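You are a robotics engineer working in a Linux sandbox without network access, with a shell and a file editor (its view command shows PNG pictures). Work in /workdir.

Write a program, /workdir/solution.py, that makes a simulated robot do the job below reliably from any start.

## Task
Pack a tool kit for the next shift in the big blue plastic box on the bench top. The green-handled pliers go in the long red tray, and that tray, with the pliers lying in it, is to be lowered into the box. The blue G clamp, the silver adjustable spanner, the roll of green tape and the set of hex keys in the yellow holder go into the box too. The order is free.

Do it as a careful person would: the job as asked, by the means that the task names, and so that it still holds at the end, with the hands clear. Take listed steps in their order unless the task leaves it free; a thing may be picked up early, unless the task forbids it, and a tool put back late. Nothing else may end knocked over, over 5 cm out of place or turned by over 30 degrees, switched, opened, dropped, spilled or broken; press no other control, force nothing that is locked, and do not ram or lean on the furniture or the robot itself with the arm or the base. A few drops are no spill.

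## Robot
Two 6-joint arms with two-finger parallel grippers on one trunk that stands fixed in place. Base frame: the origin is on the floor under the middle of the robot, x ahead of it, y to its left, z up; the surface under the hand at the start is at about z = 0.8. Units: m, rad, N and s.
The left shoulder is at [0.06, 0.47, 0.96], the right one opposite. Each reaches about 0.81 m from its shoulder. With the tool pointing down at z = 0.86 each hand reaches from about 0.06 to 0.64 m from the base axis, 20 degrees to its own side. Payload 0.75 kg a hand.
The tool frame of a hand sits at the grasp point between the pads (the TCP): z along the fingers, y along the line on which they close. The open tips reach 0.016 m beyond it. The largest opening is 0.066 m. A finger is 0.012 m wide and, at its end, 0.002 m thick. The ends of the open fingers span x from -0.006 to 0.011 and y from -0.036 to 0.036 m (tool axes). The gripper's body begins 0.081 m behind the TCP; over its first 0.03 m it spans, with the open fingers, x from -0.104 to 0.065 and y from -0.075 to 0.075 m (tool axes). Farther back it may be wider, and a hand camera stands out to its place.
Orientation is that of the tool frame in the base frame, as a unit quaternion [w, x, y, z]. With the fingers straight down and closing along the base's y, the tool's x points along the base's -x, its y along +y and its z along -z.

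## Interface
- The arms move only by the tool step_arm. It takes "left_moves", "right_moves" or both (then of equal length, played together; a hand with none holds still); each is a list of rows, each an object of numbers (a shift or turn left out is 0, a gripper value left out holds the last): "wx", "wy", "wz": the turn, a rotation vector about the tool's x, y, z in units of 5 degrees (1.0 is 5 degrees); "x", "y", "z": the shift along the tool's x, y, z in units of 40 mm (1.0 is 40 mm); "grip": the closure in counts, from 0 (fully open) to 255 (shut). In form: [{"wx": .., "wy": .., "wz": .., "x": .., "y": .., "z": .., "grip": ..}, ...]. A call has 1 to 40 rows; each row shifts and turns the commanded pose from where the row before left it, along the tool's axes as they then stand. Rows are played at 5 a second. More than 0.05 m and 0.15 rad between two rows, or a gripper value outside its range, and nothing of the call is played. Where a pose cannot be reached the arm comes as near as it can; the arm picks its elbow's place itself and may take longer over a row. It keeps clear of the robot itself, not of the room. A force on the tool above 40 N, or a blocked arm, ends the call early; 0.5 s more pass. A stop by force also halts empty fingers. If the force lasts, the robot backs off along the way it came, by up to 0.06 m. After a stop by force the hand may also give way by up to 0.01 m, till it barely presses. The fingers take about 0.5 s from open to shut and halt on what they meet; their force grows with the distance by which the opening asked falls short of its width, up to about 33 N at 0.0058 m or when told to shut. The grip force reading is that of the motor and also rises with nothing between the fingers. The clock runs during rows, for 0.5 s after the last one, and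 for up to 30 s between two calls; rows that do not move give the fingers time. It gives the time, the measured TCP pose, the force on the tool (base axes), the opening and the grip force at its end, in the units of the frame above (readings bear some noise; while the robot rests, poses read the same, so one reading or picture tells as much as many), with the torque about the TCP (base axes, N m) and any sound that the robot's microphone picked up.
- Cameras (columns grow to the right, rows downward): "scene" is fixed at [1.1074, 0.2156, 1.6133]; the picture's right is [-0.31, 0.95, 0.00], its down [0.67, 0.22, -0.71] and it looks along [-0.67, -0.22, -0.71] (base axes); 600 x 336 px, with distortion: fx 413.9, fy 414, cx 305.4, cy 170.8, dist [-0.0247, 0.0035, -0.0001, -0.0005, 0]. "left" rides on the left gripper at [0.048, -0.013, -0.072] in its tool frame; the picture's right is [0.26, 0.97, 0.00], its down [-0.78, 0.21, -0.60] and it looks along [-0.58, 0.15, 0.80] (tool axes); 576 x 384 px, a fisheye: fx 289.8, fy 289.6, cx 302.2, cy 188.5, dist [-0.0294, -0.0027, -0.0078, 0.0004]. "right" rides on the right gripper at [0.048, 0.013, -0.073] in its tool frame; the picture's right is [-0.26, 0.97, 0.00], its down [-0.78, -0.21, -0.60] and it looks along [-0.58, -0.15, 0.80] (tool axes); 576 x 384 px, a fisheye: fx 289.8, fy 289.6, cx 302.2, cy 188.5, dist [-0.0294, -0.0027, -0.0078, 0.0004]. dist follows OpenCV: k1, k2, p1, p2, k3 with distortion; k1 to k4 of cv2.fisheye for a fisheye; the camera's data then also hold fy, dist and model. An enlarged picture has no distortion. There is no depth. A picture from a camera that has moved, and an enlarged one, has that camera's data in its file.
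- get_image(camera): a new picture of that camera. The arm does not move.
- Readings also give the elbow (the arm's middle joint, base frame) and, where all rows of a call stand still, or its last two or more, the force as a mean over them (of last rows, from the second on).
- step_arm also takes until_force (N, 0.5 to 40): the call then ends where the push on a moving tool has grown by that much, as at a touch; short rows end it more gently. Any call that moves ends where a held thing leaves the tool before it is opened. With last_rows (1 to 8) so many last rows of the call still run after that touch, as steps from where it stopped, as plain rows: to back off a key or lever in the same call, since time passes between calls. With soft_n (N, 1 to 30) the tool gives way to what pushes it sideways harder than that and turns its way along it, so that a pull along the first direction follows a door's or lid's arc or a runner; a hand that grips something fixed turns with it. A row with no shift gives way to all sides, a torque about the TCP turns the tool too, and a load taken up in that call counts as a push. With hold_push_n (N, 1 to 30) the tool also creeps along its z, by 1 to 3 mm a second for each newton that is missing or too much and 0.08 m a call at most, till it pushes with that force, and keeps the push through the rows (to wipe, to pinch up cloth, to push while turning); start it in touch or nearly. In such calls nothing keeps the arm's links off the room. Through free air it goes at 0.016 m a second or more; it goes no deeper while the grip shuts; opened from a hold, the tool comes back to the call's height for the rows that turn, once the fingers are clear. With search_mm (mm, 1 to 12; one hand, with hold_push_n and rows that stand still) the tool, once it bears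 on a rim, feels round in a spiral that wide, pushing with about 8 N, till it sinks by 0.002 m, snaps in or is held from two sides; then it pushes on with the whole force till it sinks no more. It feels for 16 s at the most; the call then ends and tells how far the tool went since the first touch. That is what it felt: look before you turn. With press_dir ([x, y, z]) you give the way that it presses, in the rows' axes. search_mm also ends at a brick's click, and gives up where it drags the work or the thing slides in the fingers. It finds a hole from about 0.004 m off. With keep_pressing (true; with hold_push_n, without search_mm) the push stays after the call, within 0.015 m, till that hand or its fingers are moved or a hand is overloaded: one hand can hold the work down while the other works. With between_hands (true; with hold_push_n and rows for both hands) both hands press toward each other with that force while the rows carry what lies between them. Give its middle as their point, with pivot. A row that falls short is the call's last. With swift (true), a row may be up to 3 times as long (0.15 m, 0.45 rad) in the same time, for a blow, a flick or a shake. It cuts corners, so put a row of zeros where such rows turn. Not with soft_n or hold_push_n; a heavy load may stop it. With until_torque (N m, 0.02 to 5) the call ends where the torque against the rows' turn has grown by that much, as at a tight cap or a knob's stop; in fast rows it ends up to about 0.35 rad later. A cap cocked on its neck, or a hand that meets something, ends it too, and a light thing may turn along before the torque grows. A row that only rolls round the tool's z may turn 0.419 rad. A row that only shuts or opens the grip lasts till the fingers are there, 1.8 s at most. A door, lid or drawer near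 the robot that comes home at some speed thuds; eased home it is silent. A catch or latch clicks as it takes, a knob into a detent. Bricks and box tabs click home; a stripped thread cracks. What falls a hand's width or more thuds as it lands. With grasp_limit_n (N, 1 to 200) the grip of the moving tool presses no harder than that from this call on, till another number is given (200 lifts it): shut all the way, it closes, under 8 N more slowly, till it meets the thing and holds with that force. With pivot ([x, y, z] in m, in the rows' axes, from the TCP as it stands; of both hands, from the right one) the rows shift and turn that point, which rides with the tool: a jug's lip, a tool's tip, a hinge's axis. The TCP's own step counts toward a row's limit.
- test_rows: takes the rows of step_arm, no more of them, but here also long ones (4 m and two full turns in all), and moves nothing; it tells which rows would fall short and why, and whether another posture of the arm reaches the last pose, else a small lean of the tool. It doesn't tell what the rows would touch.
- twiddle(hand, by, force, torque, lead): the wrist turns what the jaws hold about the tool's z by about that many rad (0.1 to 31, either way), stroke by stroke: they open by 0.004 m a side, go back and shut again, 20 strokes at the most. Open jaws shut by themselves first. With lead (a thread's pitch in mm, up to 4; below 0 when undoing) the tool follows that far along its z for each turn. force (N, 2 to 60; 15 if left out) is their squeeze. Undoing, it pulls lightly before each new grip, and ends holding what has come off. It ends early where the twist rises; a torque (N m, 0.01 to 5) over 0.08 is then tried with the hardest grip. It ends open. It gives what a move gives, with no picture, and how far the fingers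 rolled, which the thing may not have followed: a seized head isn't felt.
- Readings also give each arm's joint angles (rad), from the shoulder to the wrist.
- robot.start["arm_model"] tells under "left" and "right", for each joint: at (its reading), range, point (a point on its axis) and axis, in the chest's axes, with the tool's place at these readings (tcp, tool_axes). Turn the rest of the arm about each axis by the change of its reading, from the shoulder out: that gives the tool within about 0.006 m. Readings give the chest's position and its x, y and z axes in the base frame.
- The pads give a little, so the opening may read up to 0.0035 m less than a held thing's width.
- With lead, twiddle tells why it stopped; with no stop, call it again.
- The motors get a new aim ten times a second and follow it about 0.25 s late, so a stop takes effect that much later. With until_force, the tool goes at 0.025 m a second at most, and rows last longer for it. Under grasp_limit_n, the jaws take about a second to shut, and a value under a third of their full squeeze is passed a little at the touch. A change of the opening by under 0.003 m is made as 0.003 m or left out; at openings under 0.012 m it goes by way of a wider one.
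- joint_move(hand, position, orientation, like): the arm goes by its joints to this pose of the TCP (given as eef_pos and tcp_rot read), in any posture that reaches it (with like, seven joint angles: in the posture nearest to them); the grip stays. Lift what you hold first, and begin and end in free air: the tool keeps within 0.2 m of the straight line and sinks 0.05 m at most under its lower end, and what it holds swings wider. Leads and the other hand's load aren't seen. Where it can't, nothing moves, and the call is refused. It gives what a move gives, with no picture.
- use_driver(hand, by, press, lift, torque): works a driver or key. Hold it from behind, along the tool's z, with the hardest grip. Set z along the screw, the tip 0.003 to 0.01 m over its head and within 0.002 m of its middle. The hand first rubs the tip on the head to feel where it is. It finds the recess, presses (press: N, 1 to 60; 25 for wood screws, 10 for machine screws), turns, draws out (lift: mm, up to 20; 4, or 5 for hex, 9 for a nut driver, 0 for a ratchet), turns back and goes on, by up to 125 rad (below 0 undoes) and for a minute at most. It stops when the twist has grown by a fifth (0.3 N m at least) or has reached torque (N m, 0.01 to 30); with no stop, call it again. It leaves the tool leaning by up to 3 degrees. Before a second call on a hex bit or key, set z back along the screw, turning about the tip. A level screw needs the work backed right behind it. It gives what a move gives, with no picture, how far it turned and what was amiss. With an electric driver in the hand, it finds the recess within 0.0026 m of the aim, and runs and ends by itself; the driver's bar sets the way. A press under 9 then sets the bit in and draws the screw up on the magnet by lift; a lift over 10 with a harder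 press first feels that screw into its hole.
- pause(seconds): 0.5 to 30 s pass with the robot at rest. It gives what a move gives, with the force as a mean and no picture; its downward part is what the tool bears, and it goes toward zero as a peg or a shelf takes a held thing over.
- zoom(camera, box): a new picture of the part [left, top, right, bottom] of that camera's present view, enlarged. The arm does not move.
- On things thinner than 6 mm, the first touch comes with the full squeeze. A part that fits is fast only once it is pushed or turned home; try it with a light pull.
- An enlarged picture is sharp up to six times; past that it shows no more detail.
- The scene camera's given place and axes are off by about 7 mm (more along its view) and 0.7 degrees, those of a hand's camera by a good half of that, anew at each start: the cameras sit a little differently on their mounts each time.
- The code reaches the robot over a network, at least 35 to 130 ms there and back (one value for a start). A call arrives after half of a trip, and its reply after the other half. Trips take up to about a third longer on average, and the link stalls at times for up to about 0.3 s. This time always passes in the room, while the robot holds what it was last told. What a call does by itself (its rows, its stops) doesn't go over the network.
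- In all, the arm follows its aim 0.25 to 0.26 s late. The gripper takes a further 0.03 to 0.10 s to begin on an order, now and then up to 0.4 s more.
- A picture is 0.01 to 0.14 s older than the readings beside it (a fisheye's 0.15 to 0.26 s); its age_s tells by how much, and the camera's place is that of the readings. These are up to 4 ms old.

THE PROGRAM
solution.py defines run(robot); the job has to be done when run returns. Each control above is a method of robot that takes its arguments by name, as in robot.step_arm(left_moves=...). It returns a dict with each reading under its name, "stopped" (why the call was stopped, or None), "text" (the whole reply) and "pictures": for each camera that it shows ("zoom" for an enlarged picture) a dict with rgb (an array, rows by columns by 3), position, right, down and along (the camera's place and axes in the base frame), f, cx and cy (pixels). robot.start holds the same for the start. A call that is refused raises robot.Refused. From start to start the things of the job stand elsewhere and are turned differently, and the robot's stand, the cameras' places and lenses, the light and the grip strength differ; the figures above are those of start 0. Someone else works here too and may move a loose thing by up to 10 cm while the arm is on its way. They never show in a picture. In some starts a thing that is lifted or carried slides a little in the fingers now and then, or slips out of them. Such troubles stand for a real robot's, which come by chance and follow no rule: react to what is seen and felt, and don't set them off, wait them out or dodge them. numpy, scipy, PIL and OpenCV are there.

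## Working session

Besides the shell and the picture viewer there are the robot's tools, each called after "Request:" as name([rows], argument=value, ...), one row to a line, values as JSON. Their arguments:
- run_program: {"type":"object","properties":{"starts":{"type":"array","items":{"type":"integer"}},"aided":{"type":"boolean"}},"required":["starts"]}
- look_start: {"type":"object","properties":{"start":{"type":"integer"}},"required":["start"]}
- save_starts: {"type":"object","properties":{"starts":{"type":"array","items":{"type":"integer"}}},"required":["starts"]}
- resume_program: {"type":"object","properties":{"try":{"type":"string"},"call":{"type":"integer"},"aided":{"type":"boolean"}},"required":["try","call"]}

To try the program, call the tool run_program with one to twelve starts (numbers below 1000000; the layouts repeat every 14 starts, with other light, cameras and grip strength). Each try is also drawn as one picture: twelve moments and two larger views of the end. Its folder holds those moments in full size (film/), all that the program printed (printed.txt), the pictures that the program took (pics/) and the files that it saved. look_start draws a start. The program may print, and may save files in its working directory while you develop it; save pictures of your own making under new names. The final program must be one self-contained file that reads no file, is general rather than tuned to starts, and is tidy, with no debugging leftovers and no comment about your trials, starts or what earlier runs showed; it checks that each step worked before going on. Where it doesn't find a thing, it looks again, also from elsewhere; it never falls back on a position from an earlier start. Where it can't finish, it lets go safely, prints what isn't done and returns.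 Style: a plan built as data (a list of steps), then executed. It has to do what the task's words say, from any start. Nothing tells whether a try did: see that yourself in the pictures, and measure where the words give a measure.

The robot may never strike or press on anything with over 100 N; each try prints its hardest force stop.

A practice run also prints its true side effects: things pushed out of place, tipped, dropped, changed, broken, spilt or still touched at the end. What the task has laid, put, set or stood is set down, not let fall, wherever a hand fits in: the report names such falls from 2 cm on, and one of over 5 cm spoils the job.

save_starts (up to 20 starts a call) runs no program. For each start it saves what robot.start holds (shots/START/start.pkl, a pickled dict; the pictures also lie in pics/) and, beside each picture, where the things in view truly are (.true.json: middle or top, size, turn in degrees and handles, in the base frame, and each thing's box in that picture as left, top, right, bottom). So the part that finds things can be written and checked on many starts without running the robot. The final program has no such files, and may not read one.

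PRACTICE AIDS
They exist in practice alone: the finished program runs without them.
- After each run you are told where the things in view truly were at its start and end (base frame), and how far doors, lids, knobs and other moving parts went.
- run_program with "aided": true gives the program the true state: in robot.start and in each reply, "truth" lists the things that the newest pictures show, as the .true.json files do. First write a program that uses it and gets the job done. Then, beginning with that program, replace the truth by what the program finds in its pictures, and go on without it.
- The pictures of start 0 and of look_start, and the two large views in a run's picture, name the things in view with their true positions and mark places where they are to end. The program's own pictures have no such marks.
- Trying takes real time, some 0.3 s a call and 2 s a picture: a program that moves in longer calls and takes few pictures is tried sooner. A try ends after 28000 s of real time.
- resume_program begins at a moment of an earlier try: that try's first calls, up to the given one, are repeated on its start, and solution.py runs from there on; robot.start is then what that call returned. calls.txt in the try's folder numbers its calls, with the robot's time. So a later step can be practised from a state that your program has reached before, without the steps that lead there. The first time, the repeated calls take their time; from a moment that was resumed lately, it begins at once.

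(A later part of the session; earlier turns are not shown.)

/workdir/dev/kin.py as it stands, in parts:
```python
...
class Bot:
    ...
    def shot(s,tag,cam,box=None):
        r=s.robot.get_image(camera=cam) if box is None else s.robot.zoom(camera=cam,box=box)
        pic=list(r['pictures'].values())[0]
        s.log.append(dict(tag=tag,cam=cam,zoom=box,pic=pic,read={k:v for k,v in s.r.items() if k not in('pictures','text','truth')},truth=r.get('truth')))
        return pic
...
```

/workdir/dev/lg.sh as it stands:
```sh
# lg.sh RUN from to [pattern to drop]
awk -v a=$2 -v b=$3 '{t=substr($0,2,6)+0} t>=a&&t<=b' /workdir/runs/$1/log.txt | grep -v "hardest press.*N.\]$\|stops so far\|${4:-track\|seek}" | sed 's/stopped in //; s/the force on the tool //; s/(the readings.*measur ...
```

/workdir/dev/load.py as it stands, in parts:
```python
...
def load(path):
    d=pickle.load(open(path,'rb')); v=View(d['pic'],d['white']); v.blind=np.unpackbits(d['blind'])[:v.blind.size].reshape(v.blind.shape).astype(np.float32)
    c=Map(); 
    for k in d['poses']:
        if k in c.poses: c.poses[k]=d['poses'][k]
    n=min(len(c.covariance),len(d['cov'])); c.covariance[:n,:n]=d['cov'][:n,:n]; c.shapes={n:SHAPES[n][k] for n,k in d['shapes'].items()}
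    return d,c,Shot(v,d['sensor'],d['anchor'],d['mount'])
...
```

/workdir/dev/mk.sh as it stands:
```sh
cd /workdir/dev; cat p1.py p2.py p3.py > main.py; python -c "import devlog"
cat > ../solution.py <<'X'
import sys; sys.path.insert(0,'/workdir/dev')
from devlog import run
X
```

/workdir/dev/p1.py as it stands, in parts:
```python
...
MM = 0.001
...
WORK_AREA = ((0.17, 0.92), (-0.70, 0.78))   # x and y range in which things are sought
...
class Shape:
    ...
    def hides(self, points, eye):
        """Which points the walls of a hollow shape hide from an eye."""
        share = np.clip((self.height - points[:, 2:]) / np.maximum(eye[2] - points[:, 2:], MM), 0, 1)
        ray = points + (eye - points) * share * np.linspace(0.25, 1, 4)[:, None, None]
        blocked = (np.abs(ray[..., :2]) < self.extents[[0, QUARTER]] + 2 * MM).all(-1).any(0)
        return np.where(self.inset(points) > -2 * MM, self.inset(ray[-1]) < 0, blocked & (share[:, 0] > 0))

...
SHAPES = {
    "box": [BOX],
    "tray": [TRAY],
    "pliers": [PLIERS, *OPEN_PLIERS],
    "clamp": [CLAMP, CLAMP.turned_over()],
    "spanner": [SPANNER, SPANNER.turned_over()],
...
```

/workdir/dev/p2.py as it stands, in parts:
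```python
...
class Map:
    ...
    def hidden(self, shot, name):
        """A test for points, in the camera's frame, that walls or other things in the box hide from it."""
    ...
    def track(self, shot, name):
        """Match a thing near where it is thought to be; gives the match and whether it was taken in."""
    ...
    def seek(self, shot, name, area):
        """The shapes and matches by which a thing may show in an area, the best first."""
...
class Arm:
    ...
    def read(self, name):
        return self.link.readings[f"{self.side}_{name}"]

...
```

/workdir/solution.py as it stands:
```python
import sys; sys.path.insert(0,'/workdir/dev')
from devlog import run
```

View /workdir/dev/t.png

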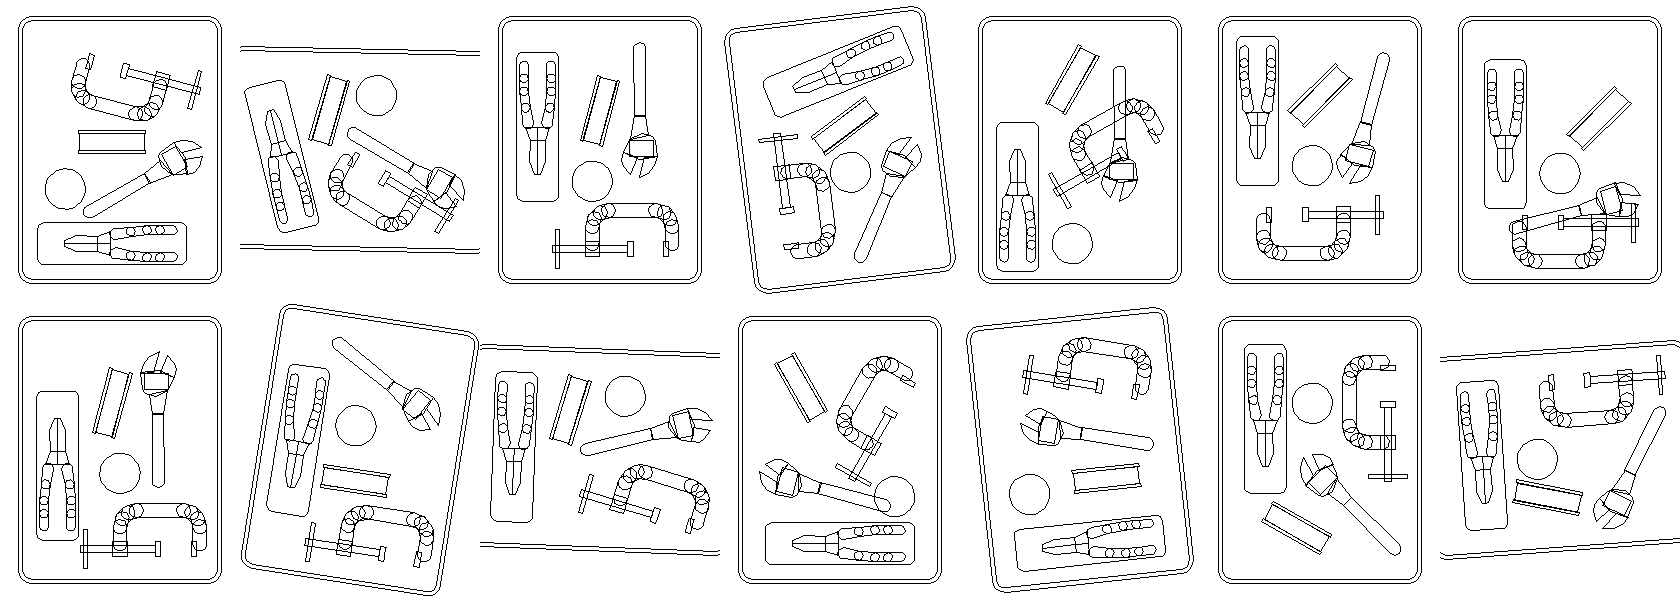

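Request:
run_program(starts=[1,3,4,6,10,5], aided=true)

```text
start 1: the program ran to its end; ended at 12 s after 9 calls; force stops 0; side effects: none; picture: runs/018_start1/film.png
truly, at the start (base frame, m): pliers middle [0.316, 0.437, 0.808], turned 178.0 degrees; pin tray middle [0.404, 0.348, 0.812], turned -8.0 degrees; parts tote middle [0.442, 0.067, 0.86], turned -1.0 degrees; g clamp middle [0.447, -0.216, 0.813], turned -6.0 degrees; adjustable spanner middle [0.461, -0.373, 0.808], turned 157.0 degrees; insulating tape middle [0.702, -0.161, 0.809], turned 83.0 degrees; hex key set middle [0.675, 0.278, 0.814], turned 3.0 degrees
truly, at the end (base frame, m): pliers middle [0.316, 0.437, 0.808], turned 178.0 degrees; pin tray middle [0.404, 0.348, 0.812], turned -8.0 degrees; parts tote middle [0.442, 0.067, 0.86], turned -1.0 degrees; g clamp middle [0.447, -0.216, 0.813], turned -6.0 degrees; adjustable spanner middle [0.461, -0.373, 0.808], turned 157.0 degrees; insulating tape middle [0.702, -0.161, 0.809], turned 83.0 degrees; hex key set middle [0.675, 0.278, 0.814], turned 3.0 degrees
Traceback (most recent call last):
  File "/workdir/dev/devlog.py", line 104, in run
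    try: M.run(robot)
         ~~~~~^^^^^^^
  File "/workdir/dev/main.py", line 1674, in run
    attempt(packer.survey)
    ~~~~~~~^^^^^^^^^^^^^^^
  File "/workdir/dev/main.py", line 1669, in attempt
    action(*arguments)
    ~~~~~~^^^^^^^^^^^^
  File "/workdir/dev/main.py", line 1414, in survey
    if name in self.chart.shapes or self.search(name, shots, WORK_AREA, LIKELY):
                                    ~~~~~~~~~~~^^^^^^^^^^^^^^^^^^^^^^^^^^^^^^^^
  File "/workdir/dev/main.py", line 1330, in search
    for shape, match in self.chart.seek(shot, name, area):
                        ~~~~~~~~~~~~~~~^^^^^^^^^^^^^^^^^^
  File "/workdir/dev/devlog.py", line 19, in g
    r=f(*a,**k)
  File "/workdir/dev/main.py", line 740, in seek
    for pose in candidates(shot.view, camera, shape, BENCH, area, hidden):
                ~~~~~~~~~~^^^^^^^^^^^^^^^^^^^^^^^^^^^^^^^^^^^^^^^^^^^^^^^
  File "/workdir/dev/main.py", line 528, in candidates
    usable &= ~hidden(in_camera.reshape(-1, 3)).reshape(usable.shape)
               ~~~~~~^^^^^^^^^^^^^^^^^^^^^^^^^^
  File "/workdir/dev/main.py", line 668, in <lambda>
    return lambda points: np.any([sample(mask, view.pixels(points), 0) > 0.5] + [
                                  ~~~~~~^^^^^^^^^^^^^^^^^^^^^^^^^^^^^^
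  File "/workdir/dev/main.py", line 367, in sample
    values = cv2.remap(image, grid[..., 0], grid[..., 1], cv2.INTER_LINEAR,
cv2.error: OpenCV(4.12.0) /io/opencv/modules/imgproc/src/imgwarp.cpp:1713: error: (-215:Assertion failed) dst.cols < SHRT_MAX && dst.rows < SHRT_MAX && src.cols < SHRT_MAX && src.rows < SHRT_MAX in function 'remap'

start 3: the program ran to its end; ended at 11 s after 9 calls; force stops 0; side effects: none; picture: runs/018_start3/film.png
truly, at the start (base frame, m): pliers middle [0.453, 0.512, 0.808], turned -101.0 degrees; pin tray middle [0.419, 0.267, 0.812], turned 175.0 degrees; parts tote middle [0.439, 0.011, 0.86], turned -83.0 degrees; g clamp middle [0.476, -0.253, 0.813], turned 174.0 degrees; adjustable spanner middle [0.482, -0.469, 0.808], turned -8.0 degrees; insulating tape middle [0.684, -0.221, 0.809], turned -117.0 degrees; hex key set middle [0.695, 0.325, 0.814], turned -23.0 degrees
truly, at the end (base frame, m): pliers middle [0.453, 0.512, 0.808], turned -101.0 degrees; pin tray middle [0.419, 0.267, 0.812], turned 175.0 degrees; parts tote middle [0.439, 0.011, 0.86], turned -83.0 degrees; g clamp middle [0.476, -0.253, 0.813], turned 174.0 degrees; adjustable spanner middle [0.482, -0.469, 0.808], turned -8.0 degrees; insulating tape middle [0.684, -0.221, 0.809], turned -117.0 degrees; hex key set middle [0.695, 0.325, 0.814], turned -23.0 degrees
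Traceback (most recent call last):
  File "/workdir/dev/devlog.py", line 104, in run
    try: M.run(robot)
         ~~~~~^^^^^^^
  File "/workdir/dev/main.py", line 1674, in run
    attempt(packer.survey)
    ~~~~~~~^^^^^^^^^^^^^^^
  File "/workdir/dev/main.py", line 1669, in attempt
    action(*arguments)
    ~~~~~~^^^^^^^^^^^^
  File "/workdir/dev/main.py", line 1414, in survey
    if name in self.chart.shapes or self.search(name, shots, WORK_AREA, LIKELY):
                                    ~~~~~~~~~~~^^^^^^^^^^^^^^^^^^^^^^^^^^^^^^^^
  File "/workdir/dev/main.py", line 1330, in search
    for shape, match in self.chart.seek(shot, name, area):
                        ~~~~~~~~~~~~~~~^^^^^^^^^^^^^^^^^^
  File "/workdir/dev/devlog.py", line 19, in g
    r=f(*a,**k)
  File "/workdir/dev/main.py", line 740, in seek
    for pose in candidates(shot.view, camera, shape, BENCH, area, hidden):
                ~~~~~~~~~~^^^^^^^^^^^^^^^^^^^^^^^^^^^^^^^^^^^^^^^^^^^^^^^
  File "/workdir/dev/main.py", line 528, in candidates
    usable &= ~hidden(in_camera.reshape(-1, 3)).reshape(usable.shape)
               ~~~~~~^^^^^^^^^^^^^^^^^^^^^^^^^^
  File "/workdir/dev/main.py", line 668, in <lambda>
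    return lambda points: np.any([sample(mask, view.pixels(points), 0) > 0.5] + [
                                  ~~~~~~^^^^^^^^^^^^^^^^^^^^^^^^^^^^^^
  File "/workdir/dev/main.py", line 367, in sample
    values = cv2.remap(image, grid[..., 0], grid[..., 1], cv2.INTER_LINEAR,
cv2.error: OpenCV(4.12.0) /io/opencv/modules/imgproc/src/imgwarp.cpp:1713: error: (-215:Assertion failed) dst.cols < SHRT_MAX && dst.rows < SHRT_MAX && src.cols < SHRT_MAX && src.rows < SHRT_MAX in function 'remap'

start 4: the program ran to its end; ended at 10 s after 9 calls; force stops 0; side effects: none; picture: runs/018_start4/film.png
truly, at the start (base frame, m): pliers middle [0.422, 0.413, 0.808], turned 179.0 degrees; pin tray middle [0.458, 0.309, 0.812], turned 4.0 degrees; parts tote middle [0.505, 0.05, 0.86], turned -90.0 degrees; g clamp middle [0.349, -0.182, 0.813], turned -7.0 degrees; adjustable spanner middle [0.39, -0.395, 0.808], turned 16.0 degrees; insulating tape middle [0.74, -0.279, 0.809], turned -41.0 degrees; hex key set middle [0.684, 0.315, 0.814], turned 28.0 degrees
truly, at the end (base frame, m): pliers middle [0.422, 0.413, 0.808], turned 179.0 degrees; pin tray middle [0.458, 0.309, 0.812], turned 4.0 degrees; parts tote middle [0.505, 0.05, 0.86], turned -90.0 degrees; g clamp middle [0.349, -0.182, 0.813], turned -7.0 degrees; adjustable spanner middle [0.39, -0.395, 0.808], turned 16.0 degrees; insulating tape middle [0.74, -0.279, 0.809], turned -41.0 degrees; hex key set middle [0.684, 0.315, 0.814], turned 28.0 degrees
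Traceback (most recent call last):
  File "/workdir/dev/devlog.py", line 104, in run
    try: M.run(robot)
         ~~~~~^^^^^^^
  File "/workdir/dev/main.py", line 1674, in run
    attempt(packer.survey)
    ~~~~~~~^^^^^^^^^^^^^^^
  File "/workdir/dev/main.py", line 1669, in attempt
    action(*arguments)
    ~~~~~~^^^^^^^^^^^^
  File "/workdir/dev/main.py", line 1414, in survey
    if name in self.chart.shapes or self.search(name, shots, WORK_AREA, LIKELY):
                                    ~~~~~~~~~~~^^^^^^^^^^^^^^^^^^^^^^^^^^^^^^^^
  File "/workdir/dev/main.py", line 1330, in search
    for shape, match in self.chart.seek(shot, name, area):
                        ~~~~~~~~~~~~~~~^^^^^^^^^^^^^^^^^^
  File "/workdir/dev/devlog.py", line 19, in g
    r=f(*a,**k)
  File "/workdir/dev/main.py", line 740, in seek
    for pose in candidates(shot.view, camera, shape, BENCH, area, hidden):
                ~~~~~~~~~~^^^^^^^^^^^^^^^^^^^^^^^^^^^^^^^^^^^^^^^^^^^^^^^
  File "/workdir/dev/main.py", line 528, in candidates
    usable &= ~hidden(in_camera.reshape(-1, 3)).reshape(usable.shape)
               ~~~~~~^^^^^^^^^^^^^^^^^^^^^^^^^^
  File "/workdir/dev/main.py", line 668, in <lambda>
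    return lambda points: np.any([sample(mask, view.pixels(points), 0) > 0.5] + [
                                  ~~~~~~^^^^^^^^^^^^^^^^^^^^^^^^^^^^^^
  File "/workdir/dev/main.py", line 367, in sample
    values = cv2.remap(image, grid[..., 0], grid[..., 1], cv2.INTER_LINEAR,
cv2.error: OpenCV(4.12.0) /io/opencv/modules/imgproc/src/imgwarp.cpp:1713: error: (-215:Assertion failed) dst.cols < SHRT_MAX && dst.rows < SHRT_MAX && src.cols < SHRT_MAX && src.rows < SHRT_MAX in function 'remap'

start 6: the program ran to its end; ended at 11 s after 9 calls; force stops 0; side effects: none; picture: runs/018_start6/film.png
truly, at the start (base frame, m): pliers middle [0.458, 0.446, 0.808], turned -95.0 degrees; pin tray middle [0.43, 0.231, 0.812], turned -8.0 degrees; parts tote middle [0.497, 0.0, 0.86], turned -90.0 degrees; g clamp middle [0.4, -0.261, 0.813], turned 27.0 degrees; adjustable spanner middle [0.455, -0.399, 0.808], turned -179.0 degrees; insulating tape middle [0.66, -0.356, 0.809], turned -31.0 degrees; hex key set middle [0.68, 0.307, 0.814], turned -63.0 degrees
truly, at the end (base frame, m): pliers middle [0.458, 0.446, 0.808], turned -95.0 degrees; pin tray middle [0.43, 0.231, 0.812], turned -8.0 degrees; parts tote middle [0.497, 0.0, 0.86], turned -90.0 degrees; g clamp middle [0.4, -0.261, 0.813], turned 27.0 degrees; adjustable spanner middle [0.455, -0.399, 0.808], turned -179.0 degrees; insulating tape middle [0.66, -0.356, 0.809], turned -31.0 degrees; hex key set middle [0.68, 0.307, 0.814], turned -63.0 degrees
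Traceback (most recent call last):
  File "/workdir/dev/devlog.py", line 104, in run
    try: M.run(robot)
         ~~~~~^^^^^^^
  File "/workdir/dev/main.py", line 1674, in run
    attempt(packer.survey)
    ~~~~~~~^^^^^^^^^^^^^^^
  File "/workdir/dev/main.py", line 1669, in attempt
    action(*arguments)
    ~~~~~~^^^^^^^^^^^^
  File "/workdir/dev/main.py", line 1414, in survey
    if name in self.chart.shapes or self.search(name, shots, WORK_AREA, LIKELY):
                                    ~~~~~~~~~~~^^^^^^^^^^^^^^^^^^^^^^^^^^^^^^^^
  File "/workdir/dev/main.py", line 1330, in search
    for shape, match in self.chart.seek(shot, name, area):
                        ~~~~~~~~~~~~~~~^^^^^^^^^^^^^^^^^^
  File "/workdir/dev/devlog.py", line 19, in g
    r=f(*a,**k)
  File "/workdir/dev/main.py", line 740, in seek
    for pose in candidates(shot.view, camera, shape, BENCH, area, hidden):
                ~~~~~~~~~~^^^^^^^^^^^^^^^^^^^^^^^^^^^^^^^^^^^^^^^^^^^^^^^
  File "/workdir/dev/main.py", line 528, in candidates
    usable &= ~hidden(in_camera.reshape(-1, 3)).reshape(usable.shape)
               ~~~~~~^^^^^^^^^^^^^^^^^^^^^^^^^^
  File "/workdir/dev/main.py", line 668, in <lambda>
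    return lambda points: np.any([sample(mask, view.pixels(points), 0) > 0.5] + [
                                  ~~~~~~^^^^^^^^^^^^^^^^^^^^^^^^^^^^^^
  File "/workdir/dev/main.py", line 367, in sample
    values = cv2.remap(image, grid[..., 0], grid[..., 1], cv2.INTER_LINEAR,
cv2.error: OpenCV(4.12.0) /io/opencv/modules/imgproc/src/imgwarp.cpp:1713: error: (-215:Assertion failed) dst.cols < SHRT_MAX && dst.rows < SHRT_MAX && src.cols < SHRT_MAX && src.rows < SHRT_MAX in function 'remap'

start 10: the program ran to its end; ended at 10 s after 9 calls; force stops 0; side effects: none; picture: runs/018_start10/film.png
truly, at the start (base frame, m): pliers middle [0.373, 0.433, 0.808], turned 167.0 degrees; pin tray middle [0.435, 0.293, 0.812], turned -179.0 degrees; parts tote middle [0.49, 0.05, 0.86], turned -90.0 degrees; g clamp middle [0.408, -0.197, 0.813], turned 10.0 degrees; adjustable spanner middle [0.376, -0.387, 0.808], turned -32.0 degrees; insulating tape middle [0.652, -0.157, 0.809], turned 179.0 degrees; hex key set middle [0.689, 0.27, 0.814], turned -3.0 degrees
truly, at the end (base frame, m): pliers middle [0.373, 0.433, 0.808], turned 167.0 degrees; pin tray middle [0.435, 0.293, 0.812], turned -179.0 degrees; parts tote middle [0.49, 0.05, 0.86], turned -90.0 degrees; g clamp middle [0.408, -0.197, 0.813], turned 10.0 degrees; adjustable spanner middle [0.376, -0.387, 0.808], turned -32.0 degrees; insulating tape middle [0.652, -0.157, 0.809], turned 179.0 degrees; hex key set middle [0.689, 0.27, 0.814], turned -3.0 degrees
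Traceback (most recent call last):
  File "/workdir/dev/devlog.py", line 104, in run
    try: M.run(robot)
         ~~~~~^^^^^^^
  File "/workdir/dev/main.py", line 1674, in run
    attempt(packer.survey)
    ~~~~~~~^^^^^^^^^^^^^^^
  File "/workdir/dev/main.py", line 1669, in attempt
    action(*arguments)
    ~~~~~~^^^^^^^^^^^^
  File "/workdir/dev/main.py", line 1414, in survey
    if name in self.chart.shapes or self.search(name, shots, WORK_AREA, LIKELY):
                                    ~~~~~~~~~~~^^^^^^^^^^^^^^^^^^^^^^^^^^^^^^^^
  File "/workdir/dev/main.py", line 1330, in search
    for shape, match in self.chart.seek(shot, name, area):
                        ~~~~~~~~~~~~~~~^^^^^^^^^^^^^^^^^^
  File "/workdir/dev/devlog.py", line 19, in g
    r=f(*a,**k)
  File "/workdir/dev/main.py", line 740, in seek
    for pose in candidates(shot.view, camera, shape, BENCH, area, hidden):
                ~~~~~~~~~~^^^^^^^^^^^^^^^^^^^^^^^^^^^^^^^^^^^^^^^^^^^^^^^
  File "/workdir/dev/main.py", line 528, in candidates
    usable &= ~hidden(in_camera.reshape(-1, 3)).reshape(usable.shape)
               ~~~~~~^^^^^^^^^^^^^^^^^^^^^^^^^^
  File "/workdir/dev/main.py", line 668, in <lambda>
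    return lambda points: np.any([sample(mask, view.pixels(points), 0) > 0.5] + [
                                  ~~~~~~^^^^^^^^^^^^^^^^^^^^^^^^^^^^^^
  File "/workdir/dev/main.py", line 367, in sample
    values = cv2.remap(image, grid[..., 0], grid[..., 1], cv2.INTER_LINEAR,
cv2.error: OpenCV(4.12.0) /io/opencv/modules/imgproc/src/imgwarp.cpp:1713: error: (-215:Assertion failed) dst.cols < SHRT_MAX && dst.rows < SHRT_MAX && src.cols < SHRT_MAX && src.rows < SHRT_MAX in function 'remap'

start 5: the program ran to its end; ended at 12 s after 9 calls; force stops 0; side effects: none; picture: runs/018_start5/film.png
truly, at the start (base frame, m): pliers middle [0.443, 0.501, 0.808], turned -109.0 degrees; pin tray middle [0.377, 0.279, 0.812], turned -10.0 degrees; parts tote middle [0.44, 0.028, 0.86], turned -90.0 degrees; g clamp middle [0.33, -0.222, 0.813], turned 6.0 degrees; adjustable spanner middle [0.372, -0.429, 0.808], turned -20.0 degrees; insulating tape middle [0.637, -0.207, 0.809], turned -144.0 degrees; hex key set middle [0.584, 0.317, 0.814], turned -167.0 degrees
truly, at the end (base frame, m): pliers middle [0.443, 0.501, 0.808], turned -109.0 degrees; pin tray middle [0.377, 0.279, 0.812], turned -10.0 degrees; parts tote middle [0.44, 0.028, 0.86], turned -90.0 degrees; g clamp middle [0.33, -0.222, 0.813], turned 6.0 degrees; adjustable spanner middle [0.372, -0.429, 0.808], turned -20.0 degrees; insulating tape middle [0.637, -0.207, 0.809], turned -144.0 degrees; hex key set middle [0.584, 0.317, 0.814], turned -167.0 degrees
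Traceback (most recent call last):
  File "/workdir/dev/devlog.py", line 104, in run
    try: M.run(robot)
         ~~~~~^^^^^^^
  File "/workdir/dev/main.py", line 1674, in run
    attempt(packer.survey)
    ~~~~~~~^^^^^^^^^^^^^^^
  File "/workdir/dev/main.py", line 1669, in attempt
    action(*arguments)
    ~~~~~~^^^^^^^^^^^^
  File "/workdir/dev/main.py", line 1414, in survey
    if name in self.chart.shapes or self.search(name, shots, WORK_AREA, LIKELY):
                                    ~~~~~~~~~~~^^^^^^^^^^^^^^^^^^^^^^^^^^^^^^^^
  File "/workdir/dev/main.py", line 1330, in search
    for shape, match in self.chart.seek(shot, name, area):
                        ~~~~~~~~~~~~~~~^^^^^^^^^^^^^^^^^^
  File "/workdir/dev/devlog.py", line 19, in g
    r=f(*a,**k)
  File "/workdir/dev/main.py", line 740, in seek
    for pose in candidates(shot.view, camera, shape, BENCH, area, hidden):
                ~~~~~~~~~~^^^^^^^^^^^^^^^^^^^^^^^^^^^^^^^^^^^^^^^^^^^^^^^
  File "/workdir/dev/main.py", line 528, in candidates
    usable &= ~hidden(in_camera.reshape(-1, 3)).reshape(usable.shape)
               ~~~~~~^^^^^^^^^^^^^^^^^^^^^^^^^^
  File "/workdir/dev/main.py", line 668, in <lambda>
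    return lambda points: np.any([sample(mask, view.pixels(points), 0) > 0.5] + [
                                  ~~~~~~^^^^^^^^^^^^^^^^^^^^^^^^^^^^^^
  File "/workdir/dev/main.py", line 367, in sample
    values = cv2.remap(image, grid[..., 0], grid[..., 1], cv2.INTER_LINEAR,
cv2.error: OpenCV(4.12.0) /io/opencv/modules/imgproc/src/imgwarp.cpp:1713: error: (-215:Assertion failed) dst.cols < SHRT_MAX && dst.rows < SHRT_MAX && src.cols < SHRT_MAX && src.rows < SHRT_MAX in function 'remap'
```

```bash
cd /workdir/dev && python - <<'E'
def sub(s,a,b):
    assert s.count(a)==1,(s.count(a),a)
    return s.replace(a,b)
s=open('p1.py').read()
s=sub(s,'''        share = np.clip((self.height - points[:, 2:]) / np.maximum(eye[2] - points[:, 2:], MM), 0, 1)
        ray = points + (eye - points) * share * np.linspace(0.25, 1, 4)[:, None, None]
''','''        share = np.clip((self.height - points[..., 2]) / np.maximum(eye[2] - points[..., 2], MM), 0, 1)
        ray = np.array([points + (eye - points) * share[..., None] * part for part in (0.25, 0.5, 0.75, 1)])
''')
s=sub(s,"blocked & (share[:, 0] > 0))","blocked & (share > 0))")
s=sub(s,"~hidden(in_camera.reshape(-1, 3)).reshape(usable.shape)","~hidden(in_camera)")
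open('p1.py','w').write(s)
E
sh mk.sh; cat > s1.py <<'E'
from load import *
import time
for r,ns in (('017_start4',(71,72,73,105,106)),('017_start2',(98,99)),('017_start7',(80,81,82))):
  for n in ns:
    try: d,c,shot=load(f'../runs/{r}/shots/{n:03d}.pkl')
    except Exception as e: continue
    t=time.time(); out=[]
    for name in SHAPES:
        if name in c.shapes:
            m,ok=c.track(shot,name); out.append(f'{name[:4]} {m.support:.2f}/{m.in_view:.2f}')
    t1=time.time()-t; res=c.seek(shot,'tape',WORK_AREA)
    print(r,n,shot.sensor,out,'%.2f %.2f'%(t1,time.time()-t-t1),[round(float(m.score),2) for s,m in res[:2]])
E
python s1.py
```

```text
017_start4 71 scene ['box 0.99/0.87', 'tray 0.94/0.93', 'plie 0.96/1.00', 'clam 0.90/0.93', 'span 0.58/0.90', 'hex  1.00/1.00'] 0.30 1.09 [0.56, 0.51]
017_start4 72 right ['box 1.00/0.18', 'tray 1.00/0.25', 'plie 0.00/0.00', 'clam 0.94/0.40', 'span 0.32/0.33', 'hex  0.00/0.00'] 0.44 0.89 [0.17, 0.11]
017_start4 73 right ['box 1.00/0.05', 'tray 0.79/0.23', 'plie 1.00/0.08', 'clam 0.64/0.24', 'span 0.79/0.23', 'hex  0.00/0.00'] 0.55 1.04 []
017_start4 105 left ['box 1.00/0.10', 'tray 1.00/0.11', 'plie 0.00/0.00', 'clam 0.00/0.00', 'span 0.71/0.04', 'tape 0.00/0.00', 'hex  0.99/0.86'] 0.48 0.86 []
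017_start4 106 scene ['box 0.99/1.00', 'tray 0.95/1.00', 'plie 0.96/1.00', 'clam 0.95/0.87', 'span 0.79/0.89', 'tape 0.97/1.00', 'hex  0.95/0.68'] 0.36 1.04 [0.95]
017_start2 98 left ['box 0.90/0.17', 'tray 1.00/0.47', 'plie 0.89/0.51', 'clam 1.00/0.23', 'span 0.66/0.29', 'tape 0.77/0.45', 'hex  1.00/0.67'] 0.62 0.89 [0.63]
017_start2 99 scene ['box 0.92/0.89', 'tray 1.00/0.41', 'plie 0.88/0.79', 'clam 0.88/0.82', 'span 0.79/0.60', 'tape 0.98/0.77', 'hex  1.00/0.77'] 0.37 0.90 [0.98]
017_start7 80 right ['box 0.78/0.08', 'tray 0.98/0.21', 'plie 0.00/0.00', 'clam 0.97/0.20', 'span 0.87/0.03', 'hex  1.00/0.06'] 0.35 0.92 []
017_start7 81 right ['box 0.81/0.13', 'tray 1.00/0.25', 'plie 1.00/0.07', 'clam 0.42/0.17', 'span 0.73/0.35', 'tape 0.78/0.81', 'hex  0.97/0.15'] 0.70 0.85 [0.76, 0.6]
017_start7 82 scene ['box 0.98/1.00', 'tray 0.97/0.65', 'plie 0.98/0.66', 'clam 0.95/0.86', 'span 0.97/1.00', 'tape 0.91/0.91', 'hex  1.00/0.90'] 0.23 0.81 [0.92]
```

Request:
run_program(starts=[1,3,4,6,10,5], aided=true)

```text
start 1: the program ran to its end; ended at 602 s after 403 calls; force stops 0; side effects: none; picture: runs/019_start1/film.png
truly, at the start (base frame, m): pliers middle [0.316, 0.437, 0.808], turned 178.0 degrees; pin tray middle [0.404, 0.348, 0.812], turned -8.0 degrees; parts tote middle [0.442, 0.067, 0.86], turned -1.0 degrees; g clamp middle [0.447, -0.216, 0.813], turned -6.0 degrees; adjustable spanner middle [0.461, -0.373, 0.808], turned 157.0 degrees; insulating tape middle [0.702, -0.161, 0.809], turned 83.0 degrees; hex key set middle [0.675, 0.278, 0.814], turned 3.0 degrees
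truly, at the end (base frame, m): pliers middle [0.432, 0.158, 0.816], turned 13.0 degrees; pin tray middle [0.44, 0.169, 0.816], turned -167.0 degrees; parts tote middle [0.442, 0.067, 0.86], turned -1.0 degrees; g clamp middle [0.369, 0.004, 0.817], turned 82.0 degrees; adjustable spanner middle [0.419, 0.01, 0.812], turned -91.0 degrees; insulating tape middle [0.492, 0.025, 0.813], turned 126.0 degrees; hex key set middle [0.499, 0.102, 0.818], turned -2.0 degrees
truly, parts that move: emergency stop slides from 0 (shut) to 8 (open) mm: -0 at the start, -0 to -0 on the way, -0 at the end
The kit is packed.

start 3: the program ran to its end; ended at 558 s after 352 calls; force stops 2, the hardest at 40 N; side effects: none; picture: runs/019_start3/film.png
truly, at the start (base frame, m): pliers middle [0.453, 0.512, 0.808], turned -101.0 degrees; pin tray middle [0.419, 0.267, 0.812], turned 175.0 degrees; parts tote middle [0.439, 0.011, 0.86], turned -83.0 degrees; g clamp middle [0.476, -0.253, 0.813], turned 174.0 degrees; adjustable spanner middle [0.482, -0.469, 0.808], turned -8.0 degrees; insulating tape middle [0.684, -0.221, 0.809], turned -117.0 degrees; hex key set middle [0.695, 0.325, 0.814], turned -23.0 degrees
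truly, at the end (base frame, m): pliers middle [0.363, 0.079, 0.816], turned 7.0 degrees; pin tray middle [0.374, 0.088, 0.816], turned 7.0 degrees; parts tote middle [0.439, 0.011, 0.86], turned -83.0 degrees; g clamp middle [0.56, 0.031, 0.817], turned 101.0 degrees; adjustable spanner middle [0.36, -0.056, 0.812], turned -23.0 degrees; insulating tape middle [0.373, 0.016, 0.813], turned -61.0 degrees; hex key set middle [0.464, -0.014, 0.818], turned -53.0 degrees
The kit is packed.

start 4: the program ran to its end; ended at 533 s after 360 calls; force stops 3, the hardest at 40 N; side effects: none; picture: runs/019_start4/film.png
truly, at the start (base frame, m): pliers middle [0.422, 0.413, 0.808], turned 179.0 degrees; pin tray middle [0.458, 0.309, 0.812], turned 4.0 degrees; parts tote middle [0.505, 0.05, 0.86], turned -90.0 degrees; g clamp middle [0.349, -0.182, 0.813], turned -7.0 degrees; adjustable spanner middle [0.39, -0.395, 0.808], turned 16.0 degrees; insulating tape middle [0.74, -0.279, 0.809], turned -41.0 degrees; hex key set middle [0.684, 0.315, 0.814], turned 28.0 degrees
truly, at the end (base frame, m): pliers middle [0.515, 0.123, 0.816], turned 0.0 degrees; pin tray middle [0.528, 0.13, 0.816], turned 179.0 degrees; parts tote middle [0.505, 0.05, 0.86], turned -90.0 degrees; g clamp middle [0.532, 0.015, 0.825], turned -44.0 degrees; adjustable spanner middle [0.418, 0.013, 0.812], turned 29.0 degrees; insulating tape middle [0.447, -0.033, 0.813], turned -79.0 degrees; hex key set middle [0.378, 0.06, 0.83], turned -137.0 degrees
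The kit is packed.

start 6: the program ran to its end; ended at 558 s after 365 calls; force stops 1, the hardest at 40 N; side effects: none; picture: runs/019_start6/film.png
truly, at the start (base frame, m): pliers middle [0.458, 0.446, 0.808], turned -95.0 degrees; pin tray middle [0.43, 0.231, 0.812], turned -8.0 degrees; parts tote middle [0.497, 0.0, 0.86], turned -90.0 degrees; g clamp middle [0.4, -0.261, 0.813], turned 27.0 degrees; adjustable spanner middle [0.455, -0.399, 0.808], turned -179.0 degrees; insulating tape middle [0.66, -0.356, 0.809], turned -31.0 degrees; hex key set middle [0.68, 0.307, 0.814], turned -63.0 degrees
truly, at the end (base frame, m): pliers middle [0.536, 0.103, 0.816], turned -180.0 degrees; pin tray middle [0.523, 0.095, 0.816], turned -1.0 degrees; parts tote middle [0.497, 0.0, 0.86], turned -90.0 degrees; g clamp middle [0.371, -0.021, 0.817], turned 91.0 degrees; adjustable spanner middle [0.554, -0.048, 0.812], turned 0.0 degrees; insulating tape middle [0.472, 0.014, 0.813], turned -50.0 degrees; hex key set middle [0.567, -0.015, 0.827], turned -14.0 degrees
Trouble: the tray is no longer where it was.
The kit is packed.

start 10: the program ran to its end; ended at 572 s after 391 calls; force stops 0; side effects: none; picture: runs/019_start10/film.png
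truly, at the start (base frame, m): pliers middle [0.373, 0.433, 0.808], turned 167.0 degrees; pin tray middle [0.435, 0.293, 0.812], turned -179.0 degrees; parts tote middle [0.49, 0.05, 0.86], turned -90.0 degrees; g clamp middle [0.408, -0.197, 0.813], turned 10.0 degrees; adjustable spanner middle [0.376, -0.387, 0.808], turned -32.0 degrees; insulating tape middle [0.652, -0.157, 0.809], turned 179.0 degrees; hex key set middle [0.689, 0.27, 0.814], turned -3.0 degrees
truly, at the end (base frame, m): pliers middle [0.477, 0.139, 0.816], turned 1.0 degrees; pin tray middle [0.488, 0.146, 0.816], turned 0.0 degrees; parts tote middle [0.49, 0.05, 0.86], turned -90.0 degrees; g clamp middle [0.539, 0.03, 0.817], turned -43.0 degrees; adjustable spanner middle [0.382, 0.012, 0.812], turned 121.0 degrees; insulating tape middle [0.392, 0.053, 0.822], turned -142.0 degrees; hex key set middle [0.5, -0.048, 0.818], turned -15.0 degrees
truly, parts that move: line stop button slides from 0 (shut) to 6 (open) mm: -0 at the start, -0 to -0 on the way, -0 at the end; emergency stop slides from 0 (shut) to 8 (open) mm: -0 at the start, -0 to -0 on the way, -0 at the end
The kit is packed.

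start 5: the program ran to its end; ended at 566 s after 359 calls; force stops 0; side effects: none; picture: runs/019_start5/film.png
truly, at the start (base frame, m): pliers middle [0.443, 0.501, 0.808], turned -109.0 degrees; pin tray middle [0.377, 0.279, 0.812], turned -10.0 degrees; parts tote middle [0.44, 0.028, 0.86], turned -90.0 degrees; g clamp middle [0.33, -0.222, 0.813], turned 6.0 degrees; adjustable spanner middle [0.372, -0.429, 0.808], turned -20.0 degrees; insulating tape middle [0.637, -0.207, 0.809], turned -144.0 degrees; hex key set middle [0.584, 0.317, 0.814], turned -167.0 degrees
truly, at the end (base frame, m): pliers middle [0.497, 0.135, 0.816], turned -178.0 degrees; pin tray middle [0.494, 0.127, 0.816], turned -179.0 degrees; parts tote middle [0.44, 0.028, 0.86], turned -90.0 degrees; g clamp middle [0.312, 0.057, 0.817], turned 95.0 degrees; adjustable spanner middle [0.49, -0.041, 0.812], turned 165.0 degrees; insulating tape middle [0.415, 0.055, 0.813], turned -114.0 degrees; hex key set middle [0.526, 0.027, 0.818], turned 134.0 degrees
truly, parts that move: emergency stop slides from 0 (shut) to 8 (open) mm: -0 at the start, -0 to -0 on the way, -0 at the end
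The kit is packed.
```

View /workdir/runs/019_start4/film.png

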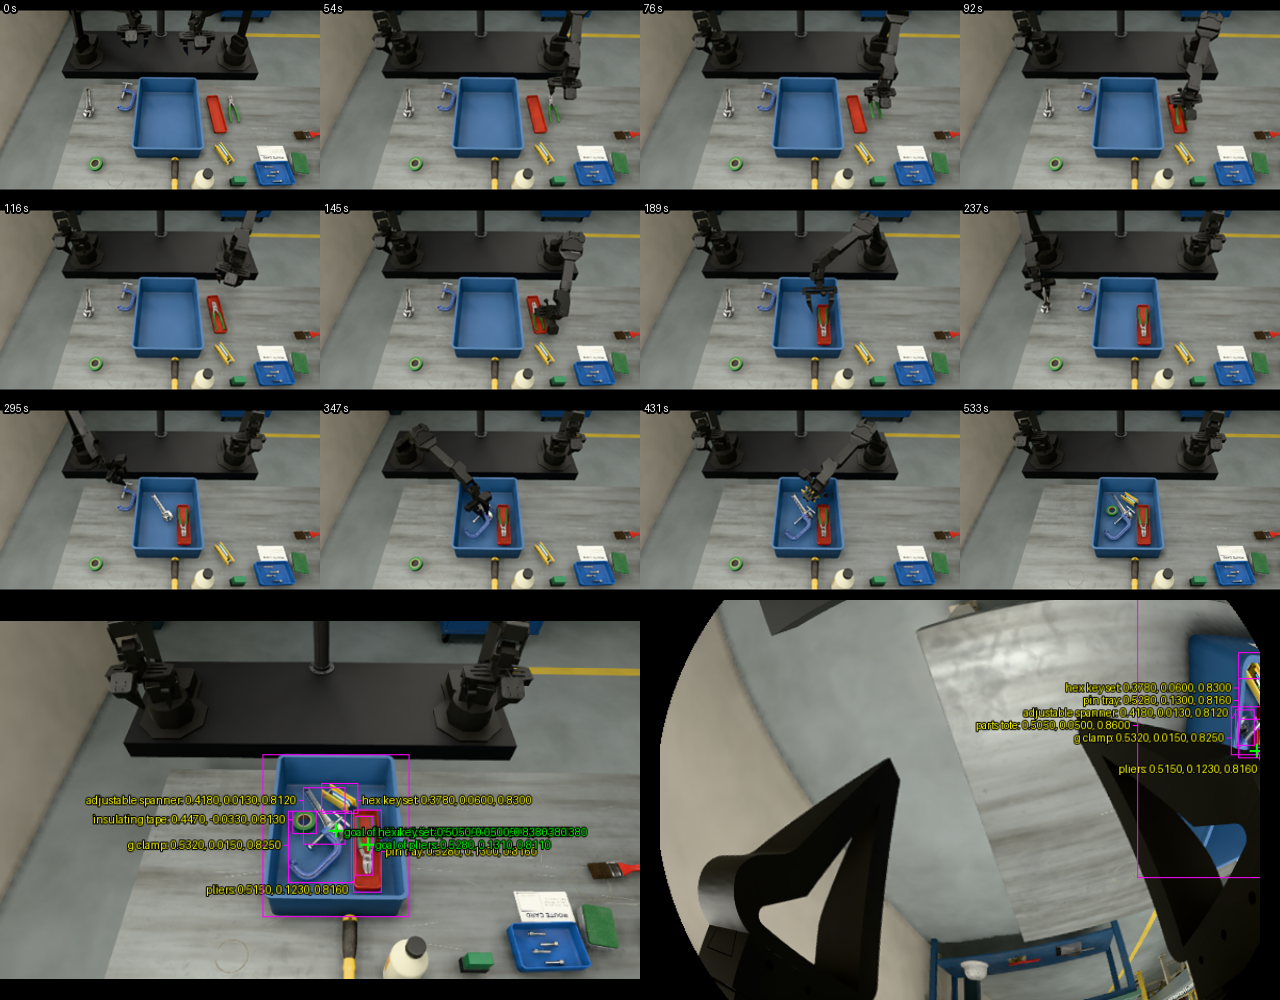

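```bash
cd /workdir/dev; for r in 3 4 6; do echo == $r; grep -B1 -A2 " STOP " ../runs/019_start$r/log.txt | grep -v "TEXT\|track" | sed 's/STOP.*limit at 40 N/STOP/; s/(the readings.*measured one//' | cut -c1-170; done; grep -h END ../runs/019*/log.txt
```

```text
== 3
[ 345.1]   v50 held 0.68/0.58 in hand (-3.5 35.1 -27.6 | 37.5 8.5 yaw 87.0) world (563.3 38.0 969.7 | -0.8 -0.5 yaw 96.7)
[ 347.6]    #215 r5 F [-16 -17  -8] w 20.9 STOP  -> (551.2 -1.5 978.0 | 6.7 -37.9 yaw 9.7) miss [1.1 0.6 1. ] 0.4 L579 b17.9/6.0
[ 348.9]    #216 r3 F [12 14  0] w 20.9 -> (551.2 -1.5 978.0 | 6.7 -37.9 yaw 9.7) miss [ 1.6  2.4 -4.7] 0.8 L576 b8.6/-3.3
[ 350.4]    #217 r5 F [-22 -26  -9] w 20.9 STOP  -> (551.2 -1.5 978.0 | 6.7 -37.9 yaw 9.7) miss [-0.9 -1.2 -9.8] 1.4 L576 b20.1/8.2
[ 351.6]    #218 r3 F [-11 -14  -9] w 20.9 -> (551.2 -1.5 978.0 | 6.7 -37.9 yaw 9.7) miss [ 2.3  2.2 -5.7] 0.8 L576 b9.1/-2.8
[ 353.4]    #219 r6 F [-2 -2 -2] w 20.9 -> (553.1 0.2 952.9 | 6.6 -38.3 yaw 10.3) miss [0.9 1.8 6.1] 1.1 L571 b6.8/-5.1
== 4
[ 344.9]    #233 r4 F [0 0 0] w 20.9 STOP  -> (504.0 38.4 874.8 | -0.3 -38.5 yaw 45.0) miss [  0.   -0.9 -13.1] 1.0 L557 b20.2/8.3
[ 346.0]    #234 r3 F [ 9 11 -6] w 20.9 -> (504.0 38.4 874.8 | -0.3 -38.5 yaw 45.0) miss [ -0.6  -0.8 -13.9] 1.0 L557 b10.1/-1.8
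[ 347.1]    #235 r4 F [0 1 0] w 20.9 STOP  -> (504.0 38.4 874.8 | -0.3 -38.5 yaw 45.0) miss [ -1.5  -1.5 -13.8] 1.2 L556 b19.8/7.9
[ 348.3]    #236 r3 F [-8 -8 -6] w 20.9 -> (504.0 38.4 874.8 | -0.3 -38.5 yaw 45.0) miss [ -1.5  -1.3 -13.4] 1.2 L557 b9.7/-2.2
[ 349.7]    #237 r4 F [ 22  25 -17] w 20.9 -> (504.0 38.4 874.8 | -0.3 -38.5 yaw 45.0) miss [  0.2  -0.8 -11.8] 1.1 L557 b24.7/12.8
[ 350.7]    #238 r3 F [ 0  1 -1] w 20.9 STOP  -> (504.0 38.4 874.8 | -0.3 -38.5 yaw 45.0) miss [ -1.   -0.6 -11.8] 1.3 L557 b27.7/15.8
[ 351.8]    #239 r3 F [5 7 2] w 20.9 -> (504.0 38.4 874.8 | -0.3 -38.5 yaw 45.0) miss [ -1.2  -2.3 -13.8] 1.3 L556 b5.2/-6.7
[ 353.2]    #240 r4 F [1 4 6] w 21.0 -> (503.4 37.3 841.9 | -0.5 -37.9 yaw 44.9) miss [ 2.6  4.2 14.4] 1.7 L556 b-0.1/-12.0
== 6
[ 447.1]    #290 l5 F [-6  7 -2] w 35.7 STOP  -> (536.4 0.7 978.0 | 0.5 -42.9 yaw -13.9) miss [ 0.4 -1.1  6.4] 0.6 L589 b16.1/4.3
[ 448.2]    #291 l3 F [ 4 -7  6] w 35.7 -> (536.4 0.7 978.0 | 0.5 -42.9 yaw -13.9) miss [-0.3 -0.7 -3.4] 0.4 L587 b2.6/-9.3
[ 450.0]    #292 l6 F [ 4 -7  6] w 35.7 -> (536.1 0.1 955.4 | 0.6 -42.8 yaw -14.2) miss [ 0.7 -0.1  1. ] 0.3 L582 b1.5/-10.4
[ 601.5] END cpu 75 calls 403 views 81
[ 572.4] END cpu 98 calls 391 views 80
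[ 557.7] END cpu 91 calls 352 views 76
[ 533.4] END cpu 79 calls 360 views 75
[ 565.5] END cpu 84 calls 359 views 74
[ 557.5] END cpu 94 calls 365 views 78
```

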